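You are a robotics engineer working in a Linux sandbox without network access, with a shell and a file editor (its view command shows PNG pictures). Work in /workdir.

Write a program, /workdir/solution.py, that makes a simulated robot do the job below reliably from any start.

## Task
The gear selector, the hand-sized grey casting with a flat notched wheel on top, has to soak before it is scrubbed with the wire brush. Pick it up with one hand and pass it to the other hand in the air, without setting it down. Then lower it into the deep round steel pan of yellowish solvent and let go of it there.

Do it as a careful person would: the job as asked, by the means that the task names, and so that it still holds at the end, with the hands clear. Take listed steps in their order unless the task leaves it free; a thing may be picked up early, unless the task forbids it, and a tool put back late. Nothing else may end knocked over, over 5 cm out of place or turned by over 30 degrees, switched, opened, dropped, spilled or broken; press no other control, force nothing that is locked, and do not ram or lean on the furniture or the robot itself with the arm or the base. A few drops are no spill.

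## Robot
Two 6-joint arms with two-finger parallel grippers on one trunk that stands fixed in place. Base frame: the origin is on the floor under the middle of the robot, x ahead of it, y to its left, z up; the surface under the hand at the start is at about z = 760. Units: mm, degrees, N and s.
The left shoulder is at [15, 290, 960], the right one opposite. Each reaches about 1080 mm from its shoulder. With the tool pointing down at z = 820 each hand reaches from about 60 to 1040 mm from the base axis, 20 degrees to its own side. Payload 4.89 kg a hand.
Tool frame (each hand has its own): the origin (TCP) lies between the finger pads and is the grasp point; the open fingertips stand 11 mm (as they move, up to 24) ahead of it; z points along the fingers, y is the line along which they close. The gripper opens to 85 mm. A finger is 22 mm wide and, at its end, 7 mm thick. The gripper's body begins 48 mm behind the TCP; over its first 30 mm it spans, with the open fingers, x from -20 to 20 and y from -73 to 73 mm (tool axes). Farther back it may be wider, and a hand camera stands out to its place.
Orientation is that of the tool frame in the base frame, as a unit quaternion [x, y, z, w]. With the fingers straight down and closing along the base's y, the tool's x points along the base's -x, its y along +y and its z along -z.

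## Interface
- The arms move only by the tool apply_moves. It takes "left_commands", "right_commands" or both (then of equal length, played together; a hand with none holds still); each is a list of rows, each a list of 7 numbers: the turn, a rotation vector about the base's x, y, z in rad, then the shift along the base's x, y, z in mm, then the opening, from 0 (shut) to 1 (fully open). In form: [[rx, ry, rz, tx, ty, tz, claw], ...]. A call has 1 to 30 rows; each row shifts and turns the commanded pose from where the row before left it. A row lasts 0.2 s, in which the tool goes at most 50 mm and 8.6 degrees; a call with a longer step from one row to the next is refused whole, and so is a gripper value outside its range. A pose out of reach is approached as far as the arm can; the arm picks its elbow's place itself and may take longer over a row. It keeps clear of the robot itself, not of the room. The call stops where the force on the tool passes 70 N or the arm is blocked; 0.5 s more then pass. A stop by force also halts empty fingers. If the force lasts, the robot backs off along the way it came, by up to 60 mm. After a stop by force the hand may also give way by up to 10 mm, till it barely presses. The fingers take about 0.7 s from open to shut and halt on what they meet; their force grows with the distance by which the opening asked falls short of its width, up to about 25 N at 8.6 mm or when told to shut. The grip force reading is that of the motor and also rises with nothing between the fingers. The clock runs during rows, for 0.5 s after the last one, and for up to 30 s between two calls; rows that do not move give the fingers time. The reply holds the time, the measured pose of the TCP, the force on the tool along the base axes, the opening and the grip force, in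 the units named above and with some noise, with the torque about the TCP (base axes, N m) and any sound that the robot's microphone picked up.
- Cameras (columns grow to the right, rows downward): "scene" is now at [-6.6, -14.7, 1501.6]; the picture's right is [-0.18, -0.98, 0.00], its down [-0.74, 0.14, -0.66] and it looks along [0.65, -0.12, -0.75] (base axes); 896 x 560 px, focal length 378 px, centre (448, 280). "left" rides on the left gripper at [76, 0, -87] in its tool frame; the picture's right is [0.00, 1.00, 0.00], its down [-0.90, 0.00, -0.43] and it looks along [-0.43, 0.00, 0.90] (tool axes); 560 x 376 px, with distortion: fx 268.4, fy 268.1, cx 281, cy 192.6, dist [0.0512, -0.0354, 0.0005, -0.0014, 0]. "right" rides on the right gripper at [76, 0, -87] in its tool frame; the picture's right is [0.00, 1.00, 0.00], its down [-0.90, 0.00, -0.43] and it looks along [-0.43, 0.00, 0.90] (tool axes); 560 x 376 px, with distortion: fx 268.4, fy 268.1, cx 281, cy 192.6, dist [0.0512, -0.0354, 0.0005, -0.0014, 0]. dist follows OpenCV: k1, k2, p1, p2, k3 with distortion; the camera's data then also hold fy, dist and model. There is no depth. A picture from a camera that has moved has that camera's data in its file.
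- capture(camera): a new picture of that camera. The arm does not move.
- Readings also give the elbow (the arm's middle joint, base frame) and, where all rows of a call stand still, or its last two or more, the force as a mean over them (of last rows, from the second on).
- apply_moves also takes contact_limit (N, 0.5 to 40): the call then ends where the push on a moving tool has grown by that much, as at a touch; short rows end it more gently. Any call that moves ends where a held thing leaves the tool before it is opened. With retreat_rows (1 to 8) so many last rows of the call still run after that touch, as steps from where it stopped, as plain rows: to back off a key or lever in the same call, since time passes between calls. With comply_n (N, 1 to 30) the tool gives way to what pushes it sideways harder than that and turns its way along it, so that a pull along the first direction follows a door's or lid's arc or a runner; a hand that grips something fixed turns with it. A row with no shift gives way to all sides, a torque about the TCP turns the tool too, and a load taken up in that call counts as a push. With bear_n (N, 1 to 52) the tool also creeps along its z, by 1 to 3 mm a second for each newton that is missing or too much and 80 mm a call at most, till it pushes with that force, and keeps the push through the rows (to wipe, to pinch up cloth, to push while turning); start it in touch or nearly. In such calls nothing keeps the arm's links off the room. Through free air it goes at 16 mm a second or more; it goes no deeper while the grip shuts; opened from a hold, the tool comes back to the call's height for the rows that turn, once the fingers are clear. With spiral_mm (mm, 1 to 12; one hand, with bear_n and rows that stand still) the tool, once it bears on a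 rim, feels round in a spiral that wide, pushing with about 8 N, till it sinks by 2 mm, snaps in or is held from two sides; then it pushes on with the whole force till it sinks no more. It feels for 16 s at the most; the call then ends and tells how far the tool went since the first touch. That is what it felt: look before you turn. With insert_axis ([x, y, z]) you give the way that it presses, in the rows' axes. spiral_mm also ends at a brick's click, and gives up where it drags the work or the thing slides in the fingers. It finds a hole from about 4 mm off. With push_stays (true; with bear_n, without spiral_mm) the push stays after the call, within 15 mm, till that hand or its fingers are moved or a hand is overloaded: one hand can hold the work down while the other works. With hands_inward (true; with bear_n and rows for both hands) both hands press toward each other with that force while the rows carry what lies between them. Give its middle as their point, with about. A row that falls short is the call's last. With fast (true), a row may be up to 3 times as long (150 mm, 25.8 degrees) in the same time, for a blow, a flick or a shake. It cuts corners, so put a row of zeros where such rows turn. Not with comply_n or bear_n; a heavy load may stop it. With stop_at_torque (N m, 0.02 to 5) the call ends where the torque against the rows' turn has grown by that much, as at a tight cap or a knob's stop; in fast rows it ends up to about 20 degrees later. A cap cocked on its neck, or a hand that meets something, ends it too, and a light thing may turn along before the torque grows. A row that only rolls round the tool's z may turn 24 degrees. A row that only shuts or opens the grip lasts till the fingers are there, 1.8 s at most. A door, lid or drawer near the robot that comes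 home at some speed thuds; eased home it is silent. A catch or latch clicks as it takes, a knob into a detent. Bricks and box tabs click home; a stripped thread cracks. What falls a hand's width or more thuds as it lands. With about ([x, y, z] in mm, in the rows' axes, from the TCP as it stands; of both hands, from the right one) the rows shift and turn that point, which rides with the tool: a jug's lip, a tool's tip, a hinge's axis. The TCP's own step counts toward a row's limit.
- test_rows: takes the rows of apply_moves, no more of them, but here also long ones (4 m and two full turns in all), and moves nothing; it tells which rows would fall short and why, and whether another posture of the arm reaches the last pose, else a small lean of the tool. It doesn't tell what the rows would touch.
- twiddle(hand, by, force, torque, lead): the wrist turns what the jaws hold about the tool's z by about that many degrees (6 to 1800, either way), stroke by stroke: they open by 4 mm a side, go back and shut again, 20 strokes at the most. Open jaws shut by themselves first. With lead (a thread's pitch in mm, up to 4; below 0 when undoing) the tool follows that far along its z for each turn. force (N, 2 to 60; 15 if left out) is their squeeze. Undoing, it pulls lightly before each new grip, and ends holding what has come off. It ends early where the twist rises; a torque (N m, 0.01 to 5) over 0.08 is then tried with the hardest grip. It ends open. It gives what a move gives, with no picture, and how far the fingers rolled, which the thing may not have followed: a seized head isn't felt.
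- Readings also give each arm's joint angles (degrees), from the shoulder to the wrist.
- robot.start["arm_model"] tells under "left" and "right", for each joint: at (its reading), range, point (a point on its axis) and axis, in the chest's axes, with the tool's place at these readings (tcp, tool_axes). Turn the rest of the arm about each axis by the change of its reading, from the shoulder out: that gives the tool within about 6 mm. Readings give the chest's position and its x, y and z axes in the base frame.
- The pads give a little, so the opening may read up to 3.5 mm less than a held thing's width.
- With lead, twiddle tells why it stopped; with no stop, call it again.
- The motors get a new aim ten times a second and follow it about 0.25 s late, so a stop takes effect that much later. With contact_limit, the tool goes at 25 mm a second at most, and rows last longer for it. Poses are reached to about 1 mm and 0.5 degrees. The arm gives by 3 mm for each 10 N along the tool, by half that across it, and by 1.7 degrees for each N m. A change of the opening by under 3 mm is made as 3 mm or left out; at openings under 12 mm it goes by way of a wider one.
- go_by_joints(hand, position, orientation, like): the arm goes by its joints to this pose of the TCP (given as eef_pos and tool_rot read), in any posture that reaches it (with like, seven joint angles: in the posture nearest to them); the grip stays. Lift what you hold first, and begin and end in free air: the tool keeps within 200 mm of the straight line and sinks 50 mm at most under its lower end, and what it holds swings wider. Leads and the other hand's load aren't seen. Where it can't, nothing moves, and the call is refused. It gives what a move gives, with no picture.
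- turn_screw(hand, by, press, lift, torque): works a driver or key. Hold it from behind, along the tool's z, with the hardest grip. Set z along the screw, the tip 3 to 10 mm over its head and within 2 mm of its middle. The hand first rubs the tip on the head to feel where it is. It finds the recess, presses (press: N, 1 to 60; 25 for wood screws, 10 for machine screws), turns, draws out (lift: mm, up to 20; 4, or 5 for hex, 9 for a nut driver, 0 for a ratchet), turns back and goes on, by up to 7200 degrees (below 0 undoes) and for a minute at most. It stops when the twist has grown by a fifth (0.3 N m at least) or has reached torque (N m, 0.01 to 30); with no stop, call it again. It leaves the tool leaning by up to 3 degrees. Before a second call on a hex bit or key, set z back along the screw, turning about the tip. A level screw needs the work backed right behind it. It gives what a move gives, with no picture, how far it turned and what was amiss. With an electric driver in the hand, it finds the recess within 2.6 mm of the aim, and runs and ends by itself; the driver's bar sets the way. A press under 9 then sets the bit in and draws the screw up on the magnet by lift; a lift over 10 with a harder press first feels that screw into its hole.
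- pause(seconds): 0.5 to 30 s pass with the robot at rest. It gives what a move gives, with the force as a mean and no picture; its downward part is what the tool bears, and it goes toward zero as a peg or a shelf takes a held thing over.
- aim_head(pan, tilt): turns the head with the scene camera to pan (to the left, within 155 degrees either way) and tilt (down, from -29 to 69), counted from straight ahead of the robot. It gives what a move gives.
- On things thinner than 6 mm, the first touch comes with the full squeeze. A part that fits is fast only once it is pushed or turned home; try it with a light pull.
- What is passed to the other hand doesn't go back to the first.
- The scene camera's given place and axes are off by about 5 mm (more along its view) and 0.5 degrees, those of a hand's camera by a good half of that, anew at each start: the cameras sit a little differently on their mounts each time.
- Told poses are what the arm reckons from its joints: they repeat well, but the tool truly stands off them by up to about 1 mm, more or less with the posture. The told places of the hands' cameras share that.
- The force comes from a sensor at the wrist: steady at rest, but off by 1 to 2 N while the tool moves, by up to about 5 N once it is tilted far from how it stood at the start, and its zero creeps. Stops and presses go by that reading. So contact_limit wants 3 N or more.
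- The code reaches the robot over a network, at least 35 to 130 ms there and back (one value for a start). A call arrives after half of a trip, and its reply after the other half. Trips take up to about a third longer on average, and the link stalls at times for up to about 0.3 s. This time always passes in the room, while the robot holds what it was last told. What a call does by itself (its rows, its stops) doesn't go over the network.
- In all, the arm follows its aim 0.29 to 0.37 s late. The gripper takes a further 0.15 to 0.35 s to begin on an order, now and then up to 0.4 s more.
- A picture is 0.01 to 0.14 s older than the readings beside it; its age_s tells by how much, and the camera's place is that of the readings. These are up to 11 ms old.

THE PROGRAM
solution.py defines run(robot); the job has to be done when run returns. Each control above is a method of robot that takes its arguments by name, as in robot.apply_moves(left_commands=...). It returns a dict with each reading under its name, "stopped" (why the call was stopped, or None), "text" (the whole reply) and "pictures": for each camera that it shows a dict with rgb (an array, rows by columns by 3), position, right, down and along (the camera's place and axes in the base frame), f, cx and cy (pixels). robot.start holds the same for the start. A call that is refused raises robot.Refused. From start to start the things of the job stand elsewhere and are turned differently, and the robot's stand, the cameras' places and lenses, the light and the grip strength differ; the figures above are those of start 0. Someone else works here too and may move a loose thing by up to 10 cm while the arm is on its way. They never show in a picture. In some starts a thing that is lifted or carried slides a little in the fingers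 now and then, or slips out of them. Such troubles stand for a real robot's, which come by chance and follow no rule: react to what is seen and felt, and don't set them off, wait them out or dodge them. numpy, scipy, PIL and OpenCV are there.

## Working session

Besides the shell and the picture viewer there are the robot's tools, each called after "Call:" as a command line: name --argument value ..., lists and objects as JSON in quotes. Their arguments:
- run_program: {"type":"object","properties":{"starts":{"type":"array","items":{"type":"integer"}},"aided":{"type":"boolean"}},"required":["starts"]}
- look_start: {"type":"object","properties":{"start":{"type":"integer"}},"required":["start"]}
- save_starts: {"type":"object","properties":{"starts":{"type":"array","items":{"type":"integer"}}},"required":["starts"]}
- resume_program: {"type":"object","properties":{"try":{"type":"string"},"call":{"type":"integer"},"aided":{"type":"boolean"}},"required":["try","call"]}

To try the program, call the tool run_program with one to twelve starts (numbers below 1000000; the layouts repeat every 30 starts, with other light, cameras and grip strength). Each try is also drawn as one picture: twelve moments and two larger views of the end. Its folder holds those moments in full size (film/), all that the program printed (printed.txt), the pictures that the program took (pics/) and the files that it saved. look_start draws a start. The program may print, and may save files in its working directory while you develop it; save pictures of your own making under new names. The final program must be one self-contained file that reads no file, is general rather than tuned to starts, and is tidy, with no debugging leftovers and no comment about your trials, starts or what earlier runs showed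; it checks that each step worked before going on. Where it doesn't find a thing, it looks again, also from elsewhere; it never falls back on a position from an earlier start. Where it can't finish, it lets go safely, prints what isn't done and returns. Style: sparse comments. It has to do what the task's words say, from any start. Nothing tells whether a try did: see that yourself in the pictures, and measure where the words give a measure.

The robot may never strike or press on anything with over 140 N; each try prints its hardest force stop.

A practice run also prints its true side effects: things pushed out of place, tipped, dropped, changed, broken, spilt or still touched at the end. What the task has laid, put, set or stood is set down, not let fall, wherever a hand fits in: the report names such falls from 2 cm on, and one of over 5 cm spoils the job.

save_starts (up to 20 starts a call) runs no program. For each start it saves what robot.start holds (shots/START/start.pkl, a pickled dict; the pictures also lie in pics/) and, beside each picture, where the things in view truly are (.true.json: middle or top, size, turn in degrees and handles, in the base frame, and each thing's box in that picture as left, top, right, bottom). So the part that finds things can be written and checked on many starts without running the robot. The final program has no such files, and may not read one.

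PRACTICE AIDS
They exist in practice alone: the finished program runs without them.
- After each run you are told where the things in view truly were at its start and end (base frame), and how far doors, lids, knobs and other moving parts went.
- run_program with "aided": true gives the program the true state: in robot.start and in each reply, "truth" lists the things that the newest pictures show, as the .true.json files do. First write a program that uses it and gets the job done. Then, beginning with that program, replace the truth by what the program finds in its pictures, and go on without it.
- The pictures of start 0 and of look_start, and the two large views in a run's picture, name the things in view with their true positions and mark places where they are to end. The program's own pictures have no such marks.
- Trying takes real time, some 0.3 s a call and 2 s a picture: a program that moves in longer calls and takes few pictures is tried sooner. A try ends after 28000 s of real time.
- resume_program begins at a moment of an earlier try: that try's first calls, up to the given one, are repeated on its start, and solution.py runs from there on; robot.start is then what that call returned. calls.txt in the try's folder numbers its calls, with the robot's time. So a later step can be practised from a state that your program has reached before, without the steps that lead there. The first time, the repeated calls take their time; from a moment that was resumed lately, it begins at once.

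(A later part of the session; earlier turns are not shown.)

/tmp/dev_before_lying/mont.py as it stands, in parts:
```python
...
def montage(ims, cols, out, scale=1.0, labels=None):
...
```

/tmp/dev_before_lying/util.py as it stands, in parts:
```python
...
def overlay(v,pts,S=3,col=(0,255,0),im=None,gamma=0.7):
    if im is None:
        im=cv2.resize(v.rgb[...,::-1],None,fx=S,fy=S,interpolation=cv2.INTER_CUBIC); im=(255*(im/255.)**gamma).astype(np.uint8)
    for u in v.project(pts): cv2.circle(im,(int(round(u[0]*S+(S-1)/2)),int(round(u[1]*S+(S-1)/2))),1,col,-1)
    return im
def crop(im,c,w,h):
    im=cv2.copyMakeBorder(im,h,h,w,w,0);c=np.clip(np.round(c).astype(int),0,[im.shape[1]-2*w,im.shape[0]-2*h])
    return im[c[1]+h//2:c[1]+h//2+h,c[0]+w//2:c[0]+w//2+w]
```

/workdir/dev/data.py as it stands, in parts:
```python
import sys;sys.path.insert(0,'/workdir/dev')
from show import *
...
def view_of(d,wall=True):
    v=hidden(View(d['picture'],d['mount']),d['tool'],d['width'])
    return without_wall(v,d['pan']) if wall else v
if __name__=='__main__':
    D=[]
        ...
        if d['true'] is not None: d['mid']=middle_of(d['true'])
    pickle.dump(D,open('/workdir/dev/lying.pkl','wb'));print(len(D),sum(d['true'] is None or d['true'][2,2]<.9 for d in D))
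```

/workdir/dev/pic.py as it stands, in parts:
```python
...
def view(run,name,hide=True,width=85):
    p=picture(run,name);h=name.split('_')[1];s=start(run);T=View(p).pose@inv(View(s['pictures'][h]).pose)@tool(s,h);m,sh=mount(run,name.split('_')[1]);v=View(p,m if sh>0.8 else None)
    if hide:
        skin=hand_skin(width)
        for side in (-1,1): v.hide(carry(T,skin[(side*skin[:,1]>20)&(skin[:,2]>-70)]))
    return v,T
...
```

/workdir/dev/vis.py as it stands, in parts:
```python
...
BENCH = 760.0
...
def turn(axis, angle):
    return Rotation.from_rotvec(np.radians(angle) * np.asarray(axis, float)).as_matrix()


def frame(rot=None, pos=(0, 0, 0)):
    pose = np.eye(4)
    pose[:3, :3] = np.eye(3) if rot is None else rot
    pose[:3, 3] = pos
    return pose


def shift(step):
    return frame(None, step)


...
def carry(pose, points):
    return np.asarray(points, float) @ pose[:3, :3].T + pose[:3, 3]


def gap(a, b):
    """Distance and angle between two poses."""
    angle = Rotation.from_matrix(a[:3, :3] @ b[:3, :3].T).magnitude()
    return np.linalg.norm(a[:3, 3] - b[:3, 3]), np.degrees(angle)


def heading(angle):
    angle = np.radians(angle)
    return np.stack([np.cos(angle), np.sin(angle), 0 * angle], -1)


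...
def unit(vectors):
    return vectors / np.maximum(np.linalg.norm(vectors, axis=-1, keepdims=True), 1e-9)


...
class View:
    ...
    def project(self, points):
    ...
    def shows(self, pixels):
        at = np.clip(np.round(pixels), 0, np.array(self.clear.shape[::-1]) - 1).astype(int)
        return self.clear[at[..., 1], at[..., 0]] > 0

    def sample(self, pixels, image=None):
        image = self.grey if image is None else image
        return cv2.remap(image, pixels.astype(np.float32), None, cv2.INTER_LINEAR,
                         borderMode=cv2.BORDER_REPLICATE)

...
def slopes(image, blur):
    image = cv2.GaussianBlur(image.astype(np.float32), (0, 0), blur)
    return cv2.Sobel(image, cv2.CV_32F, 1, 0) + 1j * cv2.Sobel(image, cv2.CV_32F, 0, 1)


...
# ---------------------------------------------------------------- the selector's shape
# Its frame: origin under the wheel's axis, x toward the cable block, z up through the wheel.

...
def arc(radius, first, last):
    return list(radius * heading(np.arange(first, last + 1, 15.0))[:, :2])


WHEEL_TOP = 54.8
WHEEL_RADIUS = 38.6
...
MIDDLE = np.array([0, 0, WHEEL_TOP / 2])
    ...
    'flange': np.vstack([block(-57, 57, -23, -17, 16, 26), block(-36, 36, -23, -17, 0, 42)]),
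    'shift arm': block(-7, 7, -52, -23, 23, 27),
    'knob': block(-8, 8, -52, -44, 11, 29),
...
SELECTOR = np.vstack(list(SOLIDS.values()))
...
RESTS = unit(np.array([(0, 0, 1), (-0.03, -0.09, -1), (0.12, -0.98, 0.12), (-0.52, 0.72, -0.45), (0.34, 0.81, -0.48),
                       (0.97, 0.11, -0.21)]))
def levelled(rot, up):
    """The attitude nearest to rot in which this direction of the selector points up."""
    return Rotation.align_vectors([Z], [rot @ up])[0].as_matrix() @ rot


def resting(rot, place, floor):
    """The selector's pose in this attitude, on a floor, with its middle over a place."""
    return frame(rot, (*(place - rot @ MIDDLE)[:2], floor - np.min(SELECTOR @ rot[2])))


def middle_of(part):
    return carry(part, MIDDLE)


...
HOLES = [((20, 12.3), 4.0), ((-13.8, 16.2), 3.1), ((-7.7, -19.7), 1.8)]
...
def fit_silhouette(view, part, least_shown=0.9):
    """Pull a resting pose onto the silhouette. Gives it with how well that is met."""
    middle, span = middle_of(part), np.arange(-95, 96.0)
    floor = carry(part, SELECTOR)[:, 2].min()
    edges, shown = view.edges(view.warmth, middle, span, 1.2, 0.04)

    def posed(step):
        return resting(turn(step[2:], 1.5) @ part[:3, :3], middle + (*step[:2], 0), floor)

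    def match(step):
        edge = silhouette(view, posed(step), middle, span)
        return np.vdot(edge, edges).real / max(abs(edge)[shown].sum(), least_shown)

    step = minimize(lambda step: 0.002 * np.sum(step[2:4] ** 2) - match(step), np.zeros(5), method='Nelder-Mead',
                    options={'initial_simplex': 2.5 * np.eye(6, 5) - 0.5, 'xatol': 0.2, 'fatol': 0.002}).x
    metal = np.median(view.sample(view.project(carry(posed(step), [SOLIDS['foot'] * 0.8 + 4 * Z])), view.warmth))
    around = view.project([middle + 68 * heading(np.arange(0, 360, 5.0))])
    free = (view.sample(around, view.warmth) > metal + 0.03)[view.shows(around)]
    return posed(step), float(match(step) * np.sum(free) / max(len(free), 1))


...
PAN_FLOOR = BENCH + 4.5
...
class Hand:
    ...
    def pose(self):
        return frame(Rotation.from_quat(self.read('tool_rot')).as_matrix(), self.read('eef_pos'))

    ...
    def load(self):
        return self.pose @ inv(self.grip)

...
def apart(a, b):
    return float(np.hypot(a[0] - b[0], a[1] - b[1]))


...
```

View /workdir/view/a.png

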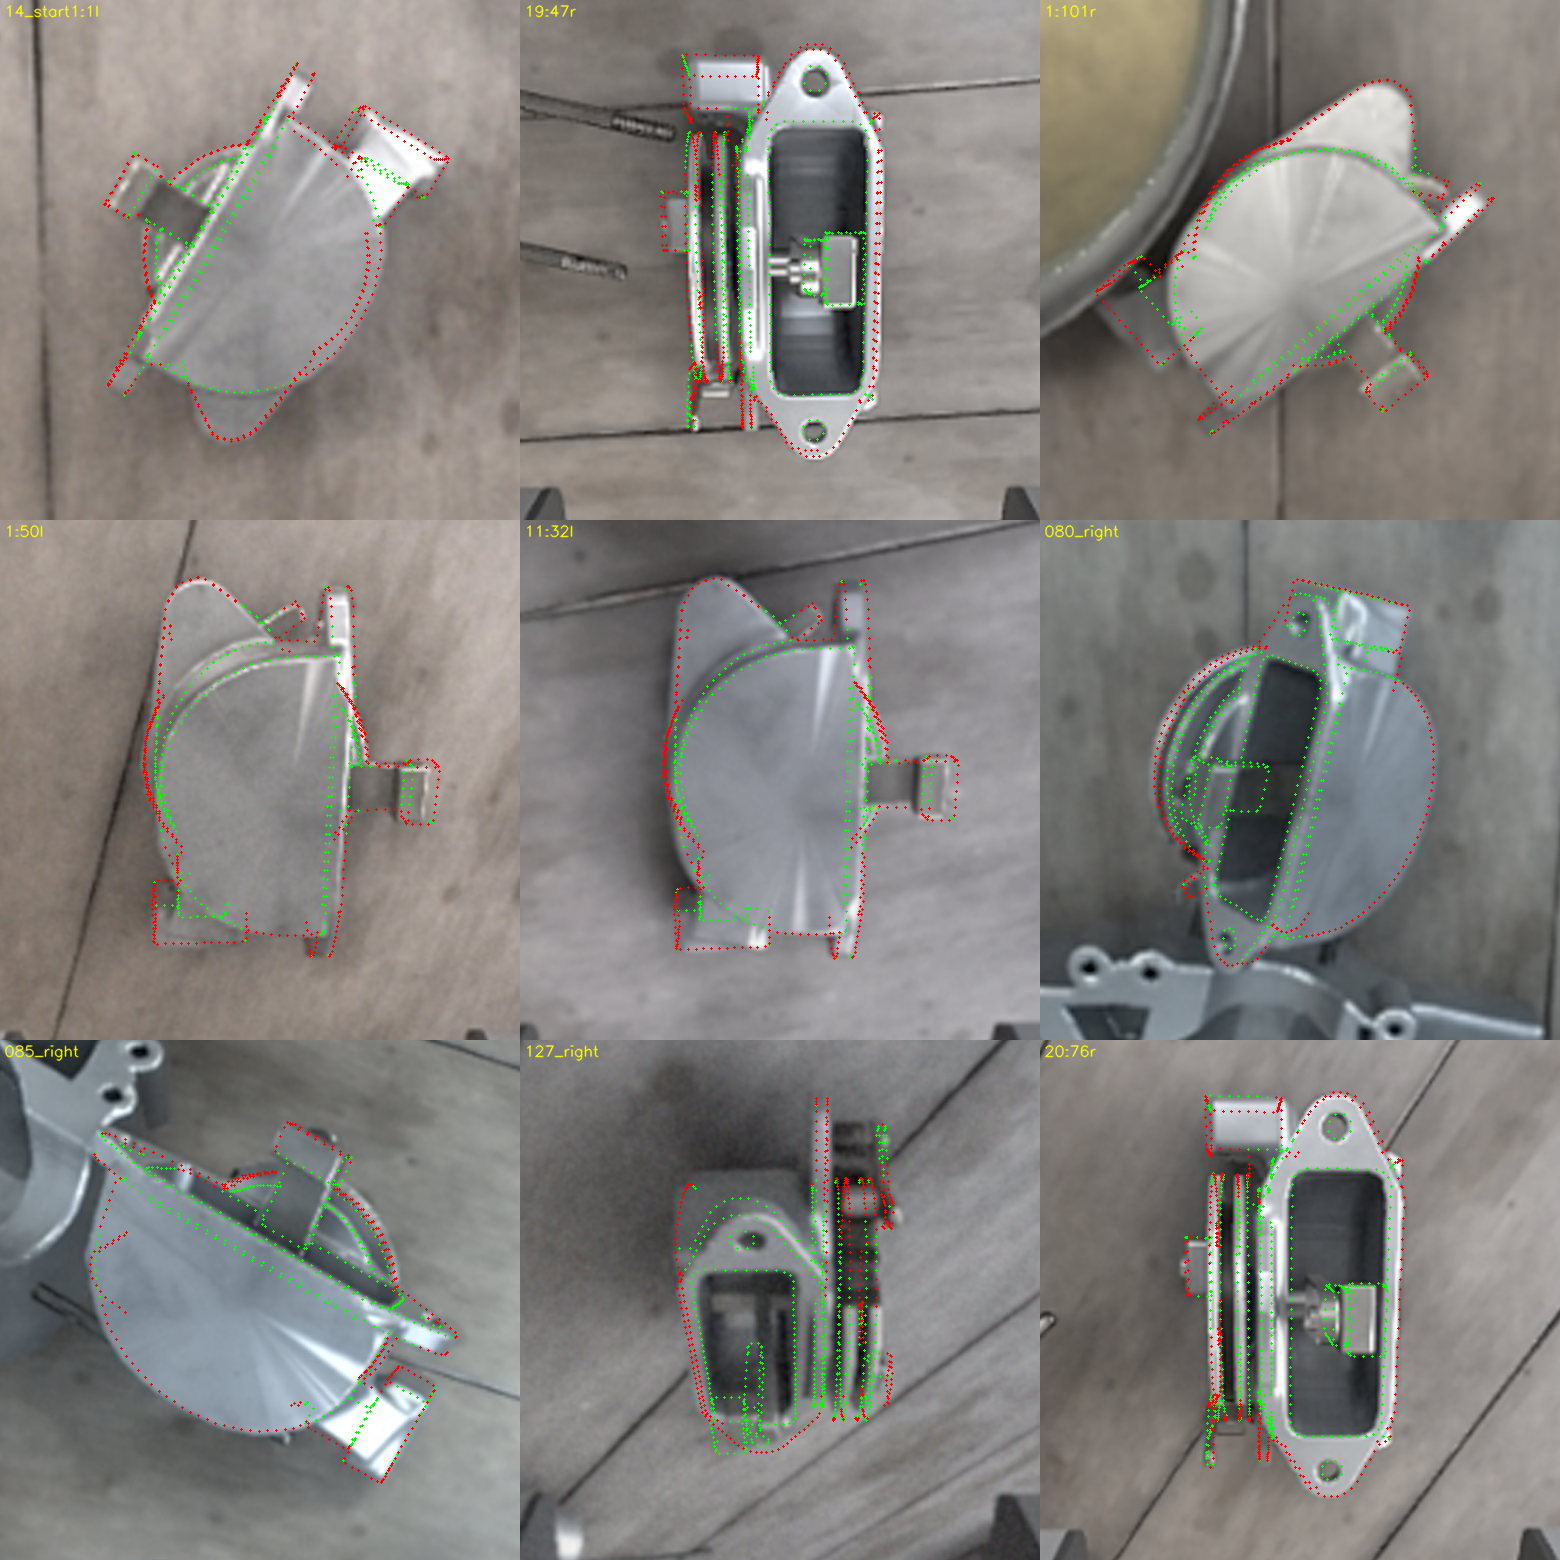

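```bash
cd /workdir && cat > dev/proto.py <<'E'
import sys;sys.path.insert(0,'/workdir/dev')
from data import *
import functools
from scipy import fft

def prism2(corners, low, high):
    return np.array([[(x, y, z) for x, y in corners] for z in (low, high)], float)
def block2(x0, x1, y0, y1, low, high):
    return prism2([(x0, y0), (x1, y0), (x1, y1), (x0, y1)], low, high)
def mirrored(half): return [*half, *[(-x, y) for x, y in half[::-1]]]
SH = {
    'foot': prism2([(41.5, -22.5), *(np.array(arc(1, 0, 180)) * (41.5, 37.5) - (0, 5)), (-41.5, -22.5)], 0, 38),
    'plate': prism2([*arc(34.5, -155, 100), (-25, 32.5), (-52, 29), (-58, 25), (-60, 18), (-48, 0)], 38, 41),
    'flange': prism2(mirrored([(33, 0.5), (55, 11.5), (58, 16), (58, 22), (55, 26.5), (33, 40)]), -23, -17)[..., [0, 2, 1]],
    'shift arm': block2(-7, 7, -46, -23, 18, 22),
    'knob': block2(-9, 9, -52, -44, 9, 18),
    'cable block': block2(46, 60, 4, 36, 34, 57),
    'bracket': block2(30, 47, 12, 30, 24, 44),
    'disc': prism2([*arc(WHEEL_RADIUS, -135, 135),*arc(33,150,210)], 44.5, 47.5),
    'wheel': prism2([*arc(WHEEL_RADIUS, -135, 135),*arc(33,150,210)], 52, WHEEL_TOP),
    'clamp': block2(4, 20, -27, -18, 55, 62),
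    'lever': prism2([(-37, 27), (-43, 29), (-48, 26), (-45, 0), (-52, -13), (-47, -16), (-35, 0)], 56, 58)}
def ring(c): return list(zip(c, np.roll(c, -1, 0)))
def build(step=3.0):
    global HULLS,POINTS,ALONG,DARK
    HULLS=[np.unique(ConvexHull(s.reshape(-1,3)).equations.round(3),axis=0) for s in SH.values()]
    lines=[]
    for low,high in SH.values():
        side=unit(np.roll(low,-1,0)-low);sharp=np.sum(side*np.roll(side,1,0),1)<0.6
        lines+=ring(low)+ring(high)+list(zip(low[sharp],high[sharp]))
    n0=len(lines)
    flat=lambda c:np.array([(x,-23,z) for x,z in c],float)
    lines+=ring(flat(mirrored([(35.5,4),(38.5,7),(38.5,29),(35.5,32)])))
    for s in(-50,50): lines+=ring(flat(np.array(arc(3.5,0,345))[::3]+(s,19)))
    for at,r in HOLES[:2]: lines+=ring(np.c_[np.array(arc(r,0,345))[::3]+at,np.full(8,WHEEL_TOP)])
    rows=np.array([[*(a+(b-a)*(k+.5)/n),*((b-a)/n),j>=n0] for j,(a,b) in enumerate(lines) for n in [int(np.linalg.norm(b-a)/step)+1] for k in range(n)])
    POINTS,ALONG,DARK=rows[:,:3],rows[:,3:6],rows[:,6]
build()
def covered(points,toward):
    hit=np.zeros(len(points),bool)
    for planes in HULLS:
        rate=planes[:,:3]@toward+1e-6
        t=-(points@planes[:,:3].T+planes[:,3]+0.3)/rate
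        hit|=np.maximum(t[:,rate<0].max(1),0)<t[:,rate>0].min(1)
    return hit
P=dict(gb=0.8,gf=0.35,wb=1.2,wf=0.04,w=(1,1,0.25),cb=2.2,crowd=2.0,rest=0.06,side=2.5)
def seen_edges(toward):
    seen=~covered(POINTS,toward);p,a=POINTS[seen],ALONG[seen]
    across=np.cross(a,toward);L=np.linalg.norm(across,axis=1);across=unit(across)
    out=covered(p-P['side']*across-200*toward,toward)*1.0-covered(p+P['side']*across-200*toward,toward)
    q=np.cross(p,toward);near=np.exp(-.5*cdist(q,q,'sqeuclidean')/P['crowd']**2)
    w=L/(near@L+1);o=L*out/(near@(L*abs(out))+1);dk=w*DARK[seen]
    return p,a,np.array([w/w.sum(),o/abs(o).sum(),dk/max(dk.sum(),30)])

def facing(view,place,cell,half):
    ray=place-view.pose[:3,3];z=unit(ray);x=unit(np.cross(view.pose[:3,1],z));R=np.c_[x,np.cross(z,x),z]
    span=cell*np.arange(-half,half,1.0)
    return R,view.project(place+np.stack(np.meshgrid(span,span),-1)@R[:,:2].T)
def fields(view,place,half=120):
    R,px=facing(view,place,1.0,half);shown=cv2.erode(np.uint8(view.shows(px)),None,iterations=2)
    g=slopes(np.log(view.sample(px)),P['gb']);w=slopes(view.sample(px,view.warmth),P['wb'])
    g=g/np.hypot(abs(g),P['gf'])*shown;w=w/np.hypot(abs(w),P['wf'])*shown
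    return R,np.array([g*g,w,g],np.complex64),shown
def soft(F,s): return np.array([cv2.GaussianBlur(f.view(np.float32).reshape(*f.shape,2),(0,0),s) for f in F])
def pick(F,at):
    x,y=np.atleast_2d(at.real).astype(np.float32),np.atleast_2d(at.imag).astype(np.float32)
    return np.array([cv2.remap(f,x,y,cv2.INTER_LINEAR) for f in F]).view(np.complex64)[...,0]
def looks(n=220):
    k=np.arange(n)+.5;z=1-2*k/n
    return np.c_[np.sqrt(1-z*z)[:,None]*heading(k*137.508)[:,:2],z]
CELL=3.0;N=80;ORD=np.array([2,1,1])
def unit1(c): return c/np.maximum(abs(c),1e-9)
def cx(v): return v[...,0]+1j*v[...,1]
@functools.cache
def templates():
    rots,pats=[],[]
    for d in looks():
        rot=Rotation.align_vectors([-Z],[d])[0].as_matrix()
        p,a,w=seen_edges(d);xy=((p-MIDDLE)@rot.T)[:,:2]/CELL;n=1j*unit1(cx(a@rot.T))
        t=np.zeros((3,N,N),np.complex64);c=np.round(xy).astype(int)%N
        np.add.at(t,(slice(None),c[:,1],c[:,0]),w*n**ORD[:,None])
        rots.append(rot);pats.append(np.conj(fft.fft2(t)))
    return np.array(rots),np.array(pats)
def restful(up): return P['rest']*np.exp(((up@RESTS.T).max(-1)-1)/0.015)
def coarse(view,place,count=12,reach=17):
    R,F,_=fields(view,place,170);F=soft(F,P['cb']);rots,pats=templates();fits=[]
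    for roll in range(0,360,12):
        e=np.exp(1j*np.radians(roll));span=CELL*np.arange(-N//2,N//2);Rr=R@turn(Z,roll)
        s=fft.fft2(pick(F,np.add.outer(1j*span,span)*e+170+170j)*(P['w']/e**ORD).astype(np.complex64)[:,None,None])
        m=fft.ifft2(pats[:,0]*s[0]+pats[:,1]*s[1]+pats[:,2]*s[2]).real[:,N//2-reach:N//2+reach+1,N//2-reach:N//2+reach+1].reshape(len(rots),-1)
        best=m.max(1)+restful((Rr@rots)[:,2])
        for k in np.argsort(-best)[:4]:
            r,c=divmod(m[k].argmax(),2*reach+1)
            fits.append((best[k],frame(Rr@rots[k],place+Rr@(CELL*np.array([c-reach,r-reach,0])))@shift(-MIDDLE)))
    return sorted(fits,key=lambda f:-f[0])[:count]
def grounded(part,eye,floor):
    ray=middle_of(part)-eye
    return shift(ray*(floor-(SELECTOR@part[2,:3]).min()-part[2,3])/ray[2])@part
def refine(view,part,floor,stages=((2.0,3.0),(0.7,1.2))):
    eye=view.pose[:3,3];part=grounded(part,eye,floor);place=middle_of(part);R,F0,shown=fields(view,place,100);dist=np.linalg.norm(place-eye)
    def flat(pts):
        q=(pts-eye)@R;return cx(q)*dist/q[:,2]+100+100j
    for blur,size in stages:
        F=soft(F0,blur)
        mid=middle_of(part);p,a,w=seen_edges(unit(eye-mid)@part[:3,:3])
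        xy=flat(carry(part,p));sh=shown[np.clip(xy.imag,0,199).astype(int),np.clip(xy.real,0,199).astype(int)]
        w=w/np.maximum(abs(w)@sh/(abs(w).sum(1)+1e-9),0.7)[:,None]
        def posed(s): return grounded(frame(turn(s[2:],1.3)@part[:3,:3],mid+R[:,:2]@s[:2])@shift(-MIDDLE),eye,floor)
        def parts(s):
            T=posed(s);xy=flat(carry(T,p));n=1j*unit1(flat(carry(T,p+a))-xy)
            return np.r_[np.sum(w*(np.conj(n**ORD[:,None])*pick(F,xy)[:,0]).real,1),restful(T[2,:3])]
        s=minimize(lambda s:-total(parts(s)),np.zeros(5),method='Nelder-Mead',options={'initial_simplex':size*(np.eye(6,5)-.2),'xatol':.25,'fatol':.003}).x
        sc=parts(s);part=posed(s)
    return part,sc
def total(sc): return float(np.dot(sc,(*P['w'],1)))
def draw(v,T,l='',size=320):
    mid=middle_of(T);d=np.linalg.norm(v.pose[:3,3]-mid);S=d/v.focal[0]*size/170
    p,a,w=seen_edges(unit(v.pose[:3,3]-mid)@T[:3,:3]);out=w[1]
    im=overlay(v,carry(T,p[out==0]),S=S);overlay(v,carry(T,p[out!=0]),S=S,col=(0,0,255),im=im)
    im=crop(im,v.project(mid)*S,size,size).copy();cv2.putText(im,l,(4,16),0,.5,(0,255,255),1,cv2.LINE_AA);return im
def floor_of(d,p=None): return PAN_FLOOR if apart(d['mid'] if p is None else p,d['pan'])<100 else BENCH
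D=pickle.load(open('/workdir/dev/lying.pkl','rb'))
LY=[d for d in D if d['true'] is None or d['true'][2,2]<.9]
if __name__=='__main__':
    for a in sys.argv[1:]: k,x=a.split('=');P[k]=eval(x)
    rng=np.random.default_rng(0);ims=[];t=time.time();templates();print(time.time()-t,len(POINTS));E=[]
    for d in LY:
        v=view_of(d)
        if not v.shows(v.project(d['mid'])): continue
        t=time.time();c=coarse(v,np.array([*d['mid'][:2],floor_of(d)+33])+(*rng.uniform(-35,35,2),0));t1=time.time()-t
        fits=[refine(v,T,floor_of(d)) for _,T in c[:6]];k=int(np.argmax([total(f[1]) for f in fits]));T,sc=fits[k]
        e=np.round(gap(T@shift(MIDDLE),d['true']@shift(MIDDLE)),1) if d['true'] is not None else (middle_of(T).round(),T[2,:3].round(2))
        if d['true'] is not None: E.append(e)
        print(d['name'],f"d{np.linalg.norm(v.pose[:3,3]-d['mid']):.0f} coarse {c[0][0]:.2f} k{k} {total(sc):.2f}",np.round(sc,2),e,f'{t1:.1f} {time.time()-t:.1f}',flush=True);ims.append(draw(v,T,d['name'][4:],260))
    print(np.percentile(E,[50,80,95],axis=0))
    montage(ims[::2][:30],6,'/workdir/view/a.png')
E
OMP_NUM_THREADS=1 python dev/proto.py
```

```text
1.533921241760254 1512
014_start1:1l d383 coarse 0.87 k1 1.13 [ 0.29  0.78 -0.01  0.05] [1.2 3.8] 0.6 0.9
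016_start16:46r d332 coarse 1.02 k0 1.57 [0.61 0.69 0.83 0.06] [0.9 7. ] 0.6 0.9
016_start19:41r d423 coarse 1.10 k4 1.60 [0.57 0.76 0.9  0.04] [1.4 2.1] 0.5 0.8
016_start19:43r d339 coarse 0.96 k1 1.64 [0.62 0.73 0.94 0.05] [1.5 5. ] 0.5 0.9
016_start19:47r d247 coarse 0.84 k3 1.53 [0.59 0.7  0.9  0.02] [ 5.8 12.5] 0.5 0.9
016_start19:58r d388 coarse 0.96 k2 1.61 [0.62 0.71 0.93 0.05] [0.9 6.9] 0.5 0.9
016_start19:60r d339 coarse 0.97 k2 1.62 [0.63 0.7  0.95 0.05] [1.5 8.5] 0.5 0.8
016_start19:64r d248 coarse 0.89 k0 1.52 [0.59 0.67 0.91 0.03] [3.2 8.9] 0.5 0.8
016_start19:91r d337 coarse 1.01 k1 1.61 [0.61 0.74 0.89 0.04] [2.5 7.1] 0.6 1.0
016_start20:43r d412 coarse 1.04 k2 1.58 [0.56 0.75 0.9  0.04] [0.5 5.6] 0.5 0.8
016_start20:45r d341 coarse 1.03 k2 1.61 [0.62 0.7  0.95 0.05] [0.7 3.5] 0.5 0.9
016_start20:49r d248 coarse 0.90 k5 1.48 [0.61 0.61 0.91 0.04] [2.6 5.7] 0.5 0.9
016_start4:47r d336 coarse 0.98 k2 1.62 [0.6  0.77 0.87 0.04] [2.9 5.3] 0.5 0.8
017_start1:27l d491 coarse 0.78 k3 1.27 [0.39 0.72 0.43 0.05] [1.4 2.7] 0.6 0.8
017_start1:29l d352 coarse 0.77 k0 1.37 [0.39 0.85 0.27 0.06] [0.9 1. ] 0.5 0.7
017_start1:33l d264 coarse 0.61 k3 1.14 [0.33 0.75 0.01 0.06] [1.5 2. ] 0.4 0.6
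017_start1:44l d398 coarse 0.98 k2 1.41 [0.4  0.86 0.35 0.06] [1.2 1.4] 0.4 0.6
017_start1:46l d350 coarse 0.87 k1 1.26 [0.35 0.83 0.11 0.06] [1.4 1. ] 0.4 0.6
017_start1:50l d265 coarse 0.67 k2 1.17 [0.35 0.76 0.01 0.06] [1.8 1.6] 0.4 0.7
017_start1:62l d415 coarse 0.98 k1 1.39 [0.4  0.84 0.39 0.05] [1.4 3. ] 0.4 0.6
017_start1:64l d350 coarse 0.93 k3 1.35 [0.42 0.79 0.36 0.06] [1.7 2.1] 0.4 0.6
017_start1:68l d264 coarse 0.58 k0 1.14 [0.33 0.73 0.07 0.05] [1.7 3.7] 0.4 0.6
017_start1:93r d461 coarse 0.81 k2 1.35 [0.48 0.71 0.48 0.05] [3.5 3.3] 0.4 0.6
017_start1:95r d455 coarse 0.75 k4 1.34 [0.47 0.66 0.58 0.06] [3.  1.7] 0.4 0.6
017_start1:99r d399 coarse 0.80 k2 1.39 [0.46 0.77 0.36 0.06] [3.4 1.3] 0.4 0.6
017_start1:101r d350 coarse 0.64 k2 1.23 [0.45 0.69 0.13 0.06] [2.  1.7] 0.4 0.6
017_start1:103r d394 coarse 0.63 k2 1.21 [0.44 0.68 0.13 0.06] [2.6 1.4] 0.4 0.6
017_start11:26l d386 coarse 0.71 k5 1.10 [0.37 0.65 0.08 0.06] [1.4 1.3] 0.4 0.6
017_start11:28l d342 coarse 0.83 k1 1.19 [0.37 0.68 0.34 0.06] [1.5 1.7] 0.4 0.6
017_start11:32l d260 coarse 0.65 k2 0.70 [0.21 0.49 0.   0.  ] [ 21.6 170.3] 0.4 0.6
018_start1:2r d455 coarse 0.77 k1 1.32 [0.43 0.73 0.4  0.05] [2.7 3.6] 0.4 0.6
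018_start1:4r d349 coarse 0.64 k0 1.26 [0.46 0.71 0.14 0.06] [1.7 1.1] 0.4 0.6
018_start1:15r d394 coarse 0.85 k3 1.25 [0.46 0.7  0.13 0.05] [3.7 3.6] 0.4 0.6
018_start1:17r d351 coarse 0.80 k0 1.24 [0.44 0.71 0.13 0.06] [1.6 1.1] 0.4 0.6
018_start1:21r d267 coarse 0.61 k2 1.16 [0.36 0.72 0.11 0.05] [2.5 4.7] 0.4 0.7
018_start1:36r d349 coarse 1.01 k1 1.31 [0.42 0.8  0.12 0.06] [2.  1.8] 0.5 0.7
019_start11:7r d381 coarse 1.05 k4 1.60 [0.52 0.84 0.76 0.05] [2.7 7.4] 0.5 0.7
019_start11:9r d337 coarse 1.05 k0 1.57 [0.5  0.83 0.74 0.05] [2.3 8.1] 0.4 0.7
019_start11:13r d249 coarse 0.93 k4 1.52 [0.57 0.69 0.84 0.04] [2.9 8.7] 0.3 0.6
020_start11:2r d381 coarse 0.99 k4 1.56 [0.51 0.8  0.77 0.05] [2.5 7. ] 0.3 0.7
020_start11:4r d336 coarse 1.03 k2 1.54 [0.5  0.81 0.76 0.05] [2.1 6.1] 0.4 0.6
020_start11:8r d249 coarse 0.97 k0 1.51 [0.56 0.7  0.83 0.04] [3.4 9.5] 0.4 0.6
021_start20:26r d415 coarse 1.11 k4 1.60 [0.56 0.76 0.94 0.04] [1.1 2.6] 0.4 0.6
021_start20:28r d361 coarse 1.05 k3 1.57 [0.58 0.72 0.95 0.04] [1.1 2.6] 0.4 0.6
021_start20:40r d412 coarse 1.10 k5 1.50 [0.57 0.65 0.95 0.04] [1.1 7.3] 0.4 0.7
021_start20:42r d362 coarse 0.99 k2 1.45 [0.59 0.59 0.95 0.04] [0.7 6.4] 0.4 0.6
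021_start20:54r d419 coarse 1.08 k3 1.53 [0.57 0.7  0.9  0.04] [0.8 2.1] 0.4 0.7
021_start20:56r d370 coarse 1.04 k5 1.53 [0.58 0.68 0.91 0.04] [0.6 0.8] 0.4 0.7
021_start20:70r d387 coarse 1.08 k1 1.50 [0.63 0.6  0.95 0.04] [1.  1.3] 0.4 0.7
021_start20:72r d341 coarse 1.01 k3 1.51 [0.64 0.59 0.95 0.04] [1.2 1.5] 0.4 0.6
021_start20:76r d248 coarse 0.95 k3 1.50 [0.63 0.6  0.93 0.03] [2.5 6.2] 0.4 0.7
024_start107083:117_left d391 coarse 0.77 k1 1.25 [0.4  0.61 0.78 0.05] (array([713., 404., 797.]), array([ 0.04, -0.99,  0.1 ])) 0.4 0.6
024_start107083:119_left d343 coarse 0.84 k0 1.29 [0.44 0.6  0.78 0.05] (array([713., 404., 797.]), array([ 0.06, -0.99,  0.1 ])) 0.4 0.6
024_start107083:127_right d256 coarse 0.72 k4 0.87 [0.41 0.25 0.69 0.04] (array([714., 405., 796.]), array([ 0.02, -0.99,  0.11])) 0.4 0.6
024_start107083:138_left d383 coarse 0.81 k1 1.29 [0.44 0.61 0.79 0.05] (array([713., 404., 797.]), array([ 0.06, -0.99,  0.1 ])) 0.4 0.7
024_start107083:103_right d518 coarse 0.64 k0 0.87 [0.44 0.19 0.83 0.04] (array([713., 403., 796.]), array([ 0.01, -0.99,  0.11])) 0.4 0.6
024_start151129:075_right d444 coarse 0.92 k5 1.10 [0.39 0.59 0.49 0.  ] (array([761., -73., 807.]), array([-0.01, -0.66, -0.75])) 0.4 0.7
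024_start151129:077_right d389 coarse 0.87 k2 1.25 [0.4  0.69 0.65 0.  ] (array([759., -73., 809.]), array([-0.04, -0.66, -0.75])) 0.4 0.7
024_start151129:080_right d329 coarse 0.83 k0 1.36 [0.42 0.76 0.71 0.  ] (array([759., -73., 808.]), array([-0.03, -0.66, -0.75])) 0.4 0.6
024_start151129:085_right d252 coarse 0.60 k5 0.81 [ 0.28  0.53 -0.01  0.  ] (array([759., -70., 807.]), array([ 0.11, -0.5 , -0.86])) 0.3 0.6
[[1.7 3.5]
 [2.7 7. ]
 [3.6 9.2]]
```

```bash
cd /workdir && cat > /tmp/fp.py <<'E'
import sys;sys.path.insert(0,'/workdir/dev')
from proto import *
part=int(sys.argv[1])
S=[];runs=set()
for d in D:
    run=d['name'].split(':')[0].split('start')[1]
    if abs(d['tool'][2,3]-1080)<10 and (run not in runs): runs.add(run);S.append(d)
S+=[d for d in LY if '024_' in d['name'] and d['tool'][2,3]>1060]
out=[]
for d in S[part::2]:
    v=view_of(d);c=[];t=time.time()
    for dx,dy in itertools.product(range(-200,301,100),range(-300,301,100)):
        p=np.array([*(d['tool'][:2,3]+(60+dx,dy)),BENCH+33])
        if v.shows(v.project(p)): c+=coarse(v,p,4)
    c.sort(key=lambda f:-f[0]);wrong=[f for f in c if apart(middle_of(f[1]),d['mid'])>35];rank=next((k for k,f in enumerate(c) if apart(middle_of(f[1]),d['mid'])<15),-1)
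    fits=[refine(v,T,floor_of(d,middle_of(T))) for _,T in wrong[:24]];T,sc=max(fits,key=lambda f:total(f[1]))
    good=[refine(v,T,floor_of(d)) for _,T in c if apart(middle_of(T),d['mid'])<15]
    G,gs=max(good,key=lambda f:total(f[1])) if good else (None,np.zeros(4))
    print(d['name'],f'rank {rank} coarse true {c[rank][0]:.2f} wrong {wrong[0][0]:.2f} | true {total(gs):.2f}',gs.round(2),f'wrong {total(sc):.2f}',sc.round(2),middle_of(T).round(),f'{time.time()-t:.0f}s',flush=True)
    out.append((draw(v,T,f"{d['name'][4:]} {total(sc):.2f}",260),[f[1] for f in fits],gs))
pickle.dump(out,open(f'/tmp/fp{part}.pkl','wb'))
E
(OMP_NUM_THREADS=1 python /tmp/fp.py 0 > /tmp/o0 & OMP_NUM_THREADS=1 python /tmp/fp.py 1 > /tmp/o1; wait); cat /tmp/o0 /tmp/o1
python - <<'E'
import sys;sys.path.insert(0,'/workdir/dev')
from util import *
o=pickle.load(open('/tmp/fp0.pkl','rb'))+pickle.load(open('/tmp/fp1.pkl','rb'));montage([x[0] for x in o][:30],6,'/workdir/view/a.png')
E
```

```text
015_start22:9l rank 0 coarse true 0.97 wrong 0.61 | true 1.31 [0.35 0.86 0.15 0.06] wrong 0.75 [0.33 0.41 0.   0.  ] [960. 393. 833.] 19s
015_start7:8l rank 0 coarse true 0.85 wrong 0.64 | true 1.32 [0.39 0.83 0.16 0.06] wrong 0.95 [0.31 0.57 0.12 0.05] [911. 378. 819.] 17s
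016_start11:6r rank 10 coarse true 0.50 wrong 0.56 | true 0.91 [0.2  0.62 0.1  0.06] wrong 0.71 [0.22 0.43 0.13 0.04] [888. -98. 800.] 14s
016_start14:9l rank 0 coarse true 0.78 wrong 0.44 | true 1.25 [0.34 0.8  0.23 0.05] wrong 0.73 [ 0.23  0.51 -0.02  0.  ] [ 965. -194.  809.] 13s
016_start17:6r rank -1 coarse true 0.19 wrong 0.61 | true 0.00 [0. 0. 0. 0.] wrong 0.70 [0.22 0.36 0.31 0.04] [ 924. -159.  798.] 12s
016_start19:9l rank 0 coarse true 0.82 wrong 0.59 | true 1.30 [0.38 0.81 0.19 0.06] wrong 0.97 [0.4  0.57 0.   0.  ] [864. 328. 822.] 13s
016_start4:9l rank 0 coarse true 0.73 wrong 0.57 | true 1.19 [0.34 0.74 0.19 0.06] wrong 0.78 [0.11 0.61 0.   0.05] [931.  -7. 807.] 17s
016_start8:9l rank 0 coarse true 0.82 wrong 0.63 | true 1.28 [0.34 0.81 0.28 0.05] wrong 0.94 [0.41 0.53 0.   0.  ] [866. 334. 827.] 16s
017_start1:9l rank 0 coarse true 0.87 wrong 0.56 | true 1.34 [0.4  0.83 0.17 0.06] wrong 0.83 [0.18 0.6  0.1  0.03] [938. -14. 798.] 16s
017_start21:6r rank -1 coarse true 0.17 wrong 0.58 | true 0.00 [0. 0. 0. 0.] wrong 0.71 [0.1  0.54 0.25 0.  ] [922. -28. 822.] 14s
017_start24:9l rank 0 coarse true 0.80 wrong 0.69 | true 1.29 [0.37 0.81 0.2  0.06] wrong 0.96 [0.31 0.65 0.   0.  ] [875. 309. 820.] 16s
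022_start12:9l rank 0 coarse true 0.74 wrong 0.49 | true 1.19 [0.37 0.73 0.16 0.05] wrong 0.75 [ 0.27  0.45 -0.05  0.05] [ 987. -208.  821.] 17s
022_start28:9l rank 0 coarse true 0.76 wrong 0.56 | true 1.23 [0.37 0.75 0.23 0.05] wrong 0.72 [0.27 0.39 0.   0.06] [ 919. -193.  795.] 17s
022_start9:6r rank 5 coarse true 0.56 wrong 0.62 | true 1.15 [0.31 0.74 0.16 0.06] wrong 0.72 [0.2  0.49 0.1  0.  ] [823. -74. 831.] 13s
024_start151129:075_right rank 0 coarse true 0.91 wrong 0.57 | true 1.09 [0.38 0.58 0.48 0.  ] wrong 1.10 [0.39 0.59 0.49 0.  ] [761. -73. 808.] 15s
024_start107083:138_left rank 0 coarse true 0.82 wrong 0.70 | true 1.28 [0.44 0.6  0.8  0.05] wrong 0.87 [0.3  0.57 0.   0.  ] [1019.  358.  810.] 16s
024_start107083:103_right rank 0 coarse true 0.64 wrong 0.62 | true 0.88 [0.45 0.18 0.82 0.04] wrong 0.74 [0.11 0.61 0.   0.01] [926. -10. 810.] 16s
024_start151129:075_right rank 0 coarse true 0.91 wrong 0.57 | true 1.09 [0.38 0.58 0.48 0.  ] wrong 1.10 [0.39 0.59 0.49 0.  ] [761. -73. 808.] 15s
015_start3:9l rank 0 coarse true 0.78 wrong 0.67 | true 1.24 [0.33 0.79 0.25 0.06] wrong 0.95 [0.35 0.49 0.21 0.06] [915. 387. 819.] 17s
016_start10:9l rank 0 coarse true 0.71 wrong 0.47 | true 1.22 [0.32 0.79 0.19 0.06] wrong 0.77 [ 0.28  0.5  -0.02  0.  ] [ 966. -196.  810.] 14s
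016_start13:9l rank 0 coarse true 0.78 wrong 0.56 | true 1.28 [0.36 0.76 0.45 0.05] wrong 0.83 [0.22 0.59 0.06 0.  ] [929.  -3. 822.] 16s
016_start16:9l rank 0 coarse true 0.84 wrong 0.47 | true 1.23 [0.32 0.8  0.18 0.06] wrong 0.77 [0.24 0.53 0.   0.  ] [954. 279. 827.] 13s
016_start18:9l rank 0 coarse true 0.79 wrong 0.56 | true 1.29 [0.34 0.78 0.49 0.05] wrong 0.88 [ 0.35  0.53 -0.    0.  ] [909. 332. 829.] 14s
016_start20:9l rank 0 coarse true 0.86 wrong 0.61 | true 1.29 [0.39 0.79 0.23 0.05] wrong 0.76 [0.17 0.56 0.   0.03] [891.  41. 807.] 14s
016_start6:6l rank 0 coarse true 0.77 wrong 0.54 | true 1.19 [0.3  0.7  0.53 0.05] wrong 0.69 [ 0.17  0.53 -0.04  0.  ] [872. -68. 830.] 13s
017_start0:9l rank 0 coarse true 0.82 wrong 0.66 | true 1.26 [0.37 0.79 0.19 0.06] wrong 0.96 [0.39 0.56 0.   0.  ] [909. 374. 829.] 16s
017_start2:9l rank 0 coarse true 0.84 wrong 0.62 | true 1.29 [0.35 0.84 0.16 0.06] wrong 0.89 [0.3  0.59 0.   0.  ] [876. 309. 820.] 16s
017_start23:9l rank 0 coarse true 0.70 wrong 0.53 | true 1.23 [0.34 0.78 0.21 0.06] wrong 0.74 [ 0.27  0.47 -0.01  0.  ] [963. 273. 826.] 16s
017_start25:9l rank 0 coarse true 0.84 wrong 0.57 | true 1.25 [0.35 0.81 0.15 0.05] wrong 0.79 [0.14 0.63 0.08 0.  ] [926.  -9. 818.] 16s
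022_start26:9l rank 0 coarse true 0.82 wrong 0.56 | true 1.24 [0.32 0.82 0.18 0.05] wrong 0.82 [0.14 0.65 0.12 0.  ] [924. -13. 811.] 16s
022_start29:6l rank 3 coarse true 0.57 wrong 0.63 | true 1.05 [0.34 0.65 0.   0.06] wrong 1.05 [0.34 0.65 0.01 0.06] [936. 160. 789.] 15s
024_start107083:117_left rank 0 coarse true 0.73 wrong 0.62 | true 1.26 [0.4  0.62 0.77 0.05] wrong 0.77 [0.27 0.5  0.   0.  ] [1010.  360.  812.] 15s
024_start107083:117_left rank 0 coarse true 0.73 wrong 0.62 | true 1.26 [0.4  0.62 0.77 0.05] wrong 0.77 [0.27 0.5  0.   0.  ] [1010.  360.  812.] 16s
024_start107083:101_right rank -1 coarse true 0.21 wrong 0.57 | true 0.00 [0. 0. 0. 0.] wrong 0.71 [ 0.11  0.55 -0.01  0.05] [971. -51. 809.] 15s
024_start107083:106_right rank -1 coarse true 0.21 wrong 0.59 | true 0.00 [0. 0. 0. 0.] wrong 0.76 [ 0.33  0.37 -0.    0.06] [1032. -165.  807.] 14s
024_start151129:077_right rank 0 coarse true 0.87 wrong 0.57 | true 1.25 [0.4  0.68 0.66 0.  ] wrong 0.77 [0.33 0.44 0.   0.  ] [1059.  -83.  808.] 16s
```

View /workdir/view/a.png

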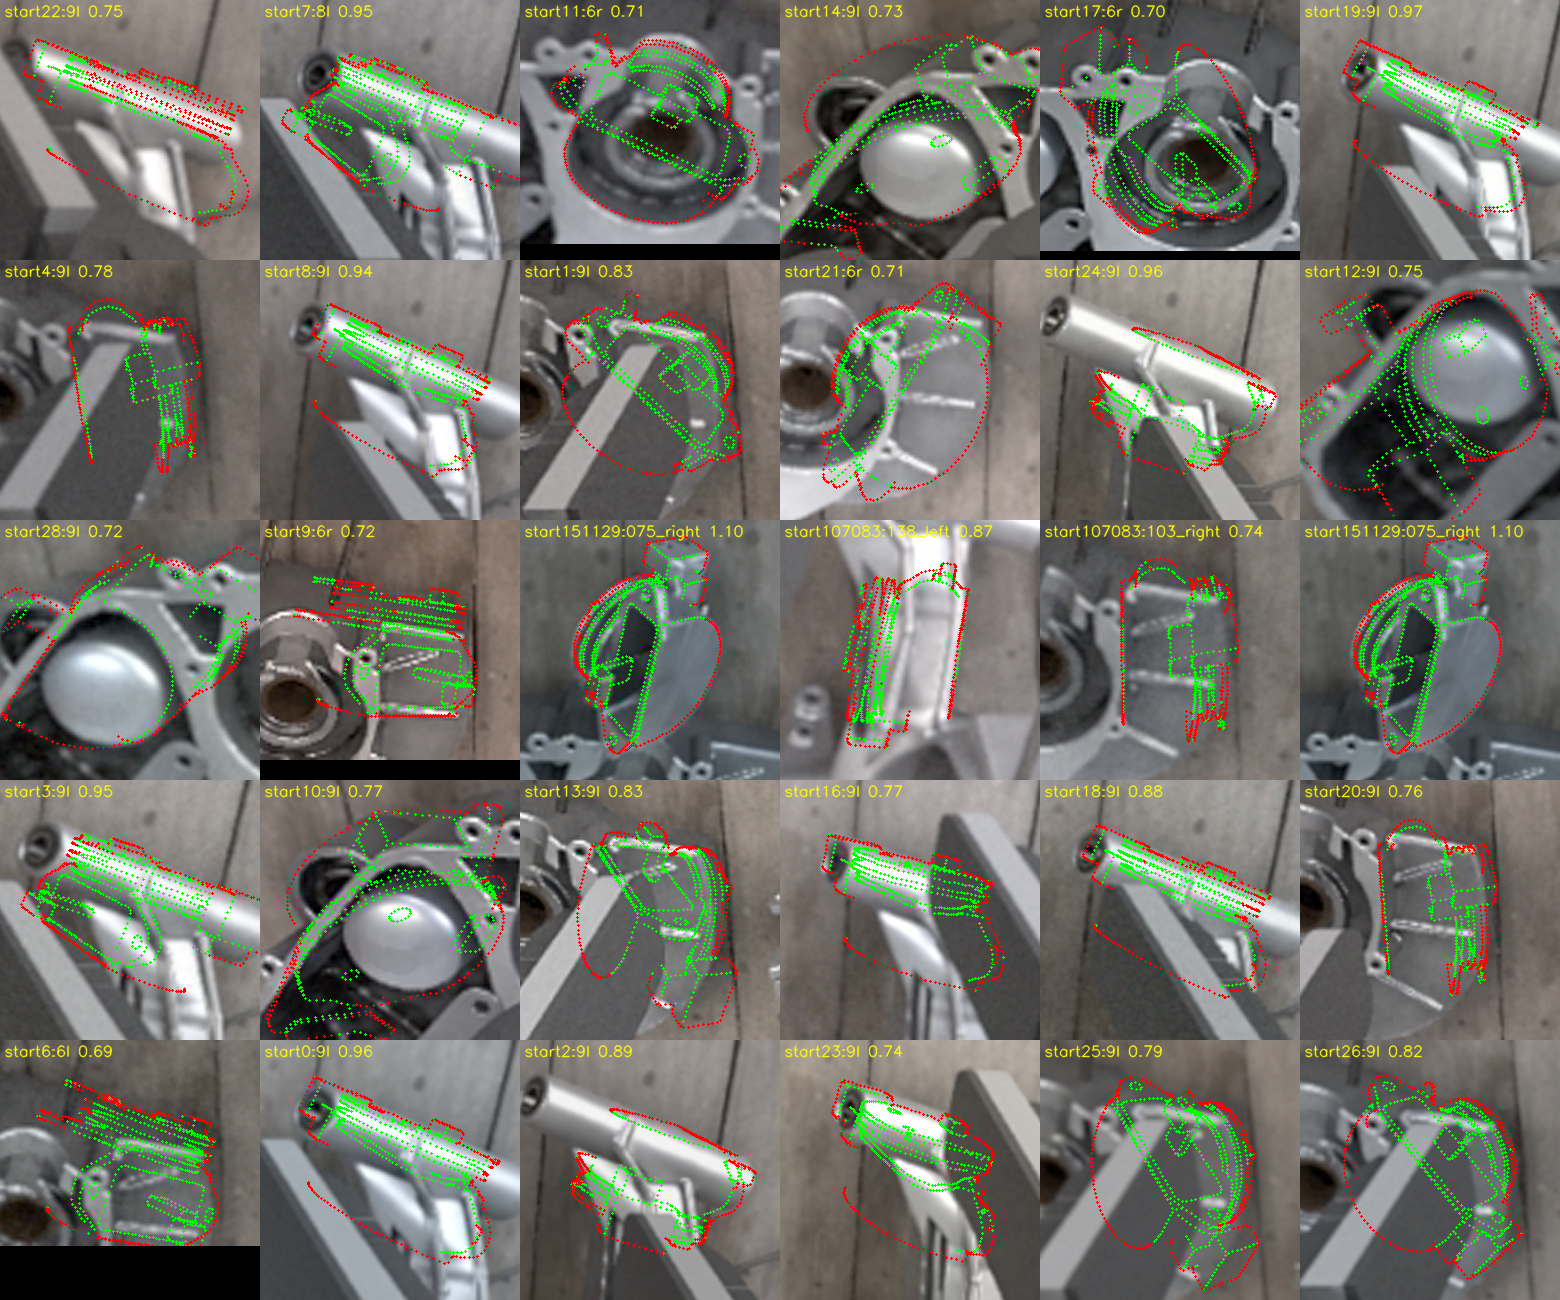

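```bash
cd /workdir && sed -i 's/(abs(w).sum(1)+1e-9),0.7)/(abs(w).sum(1)+1e-9),0.92)/' dev/proto.py && cat > /tmp/fp2.py <<'E'
import sys;sys.path.insert(0,'/workdir/dev')
from proto import *
part=int(sys.argv[1])
S=[];runs={}
for k,d in enumerate(D):
    run=d['name'].split(':')[0].split('start')[1]
    if abs(d['tool'][2,3]-1080)<10 and runs.get(run,0)<2 or ('024_' in d['name'] and d['tool'][2,3]>1030): runs[run]=runs.get(run,0)+1;S.append(k)
out=[]
for k in S[part::2]:
    d=D[k];v=view_of(d);c=[]
    for dx,dy in itertools.product(range(-200,301,100),range(-300,301,100)):
        p=np.array([*(d['tool'][:2,3]+(60+dx,dy)),BENCH+33])
        if v.shows(v.project(p)): c+=coarse(v,p,4)
    c.sort(key=lambda f:-f[0]);wrong=[f for f in c if apart(middle_of(f[1]),d['mid'])>45]
    fits=[refine(v,T,floor_of(d,middle_of(T))) for _,T in wrong[:24]]
    out+=[(k,0,T) for T,_ in fits if apart(middle_of(T),d['mid'])>40]
for k in range(part,len(D),2):
    d=D[k];v=view_of(d)
    if not v.shows(v.project(d['mid'])) or np.linalg.norm(v.pose[:3,3]-d['mid'])<230: continue
    T=d['true']
    if T is None: T=resting(levelled(np.eye(3),RESTS[0]),d['mid'],BENCH);T=max((refine(v,T,BENCH) for _,T in coarse(v,d['mid'])[:6]),key=lambda f:total(f[1]))[0]
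    out.append((k,1,refine(v,T,floor_of(d))[0]))
pickle.dump(out,open(f'/tmp/hy{part}.pkl','wb'));print(len(S),len(out))
E
(OMP_NUM_THREADS=1 python /tmp/fp2.py 0 & OMP_NUM_THREADS=1 python /tmp/fp2.py 1 ; wait)
```

```text
55 734
55 756
```

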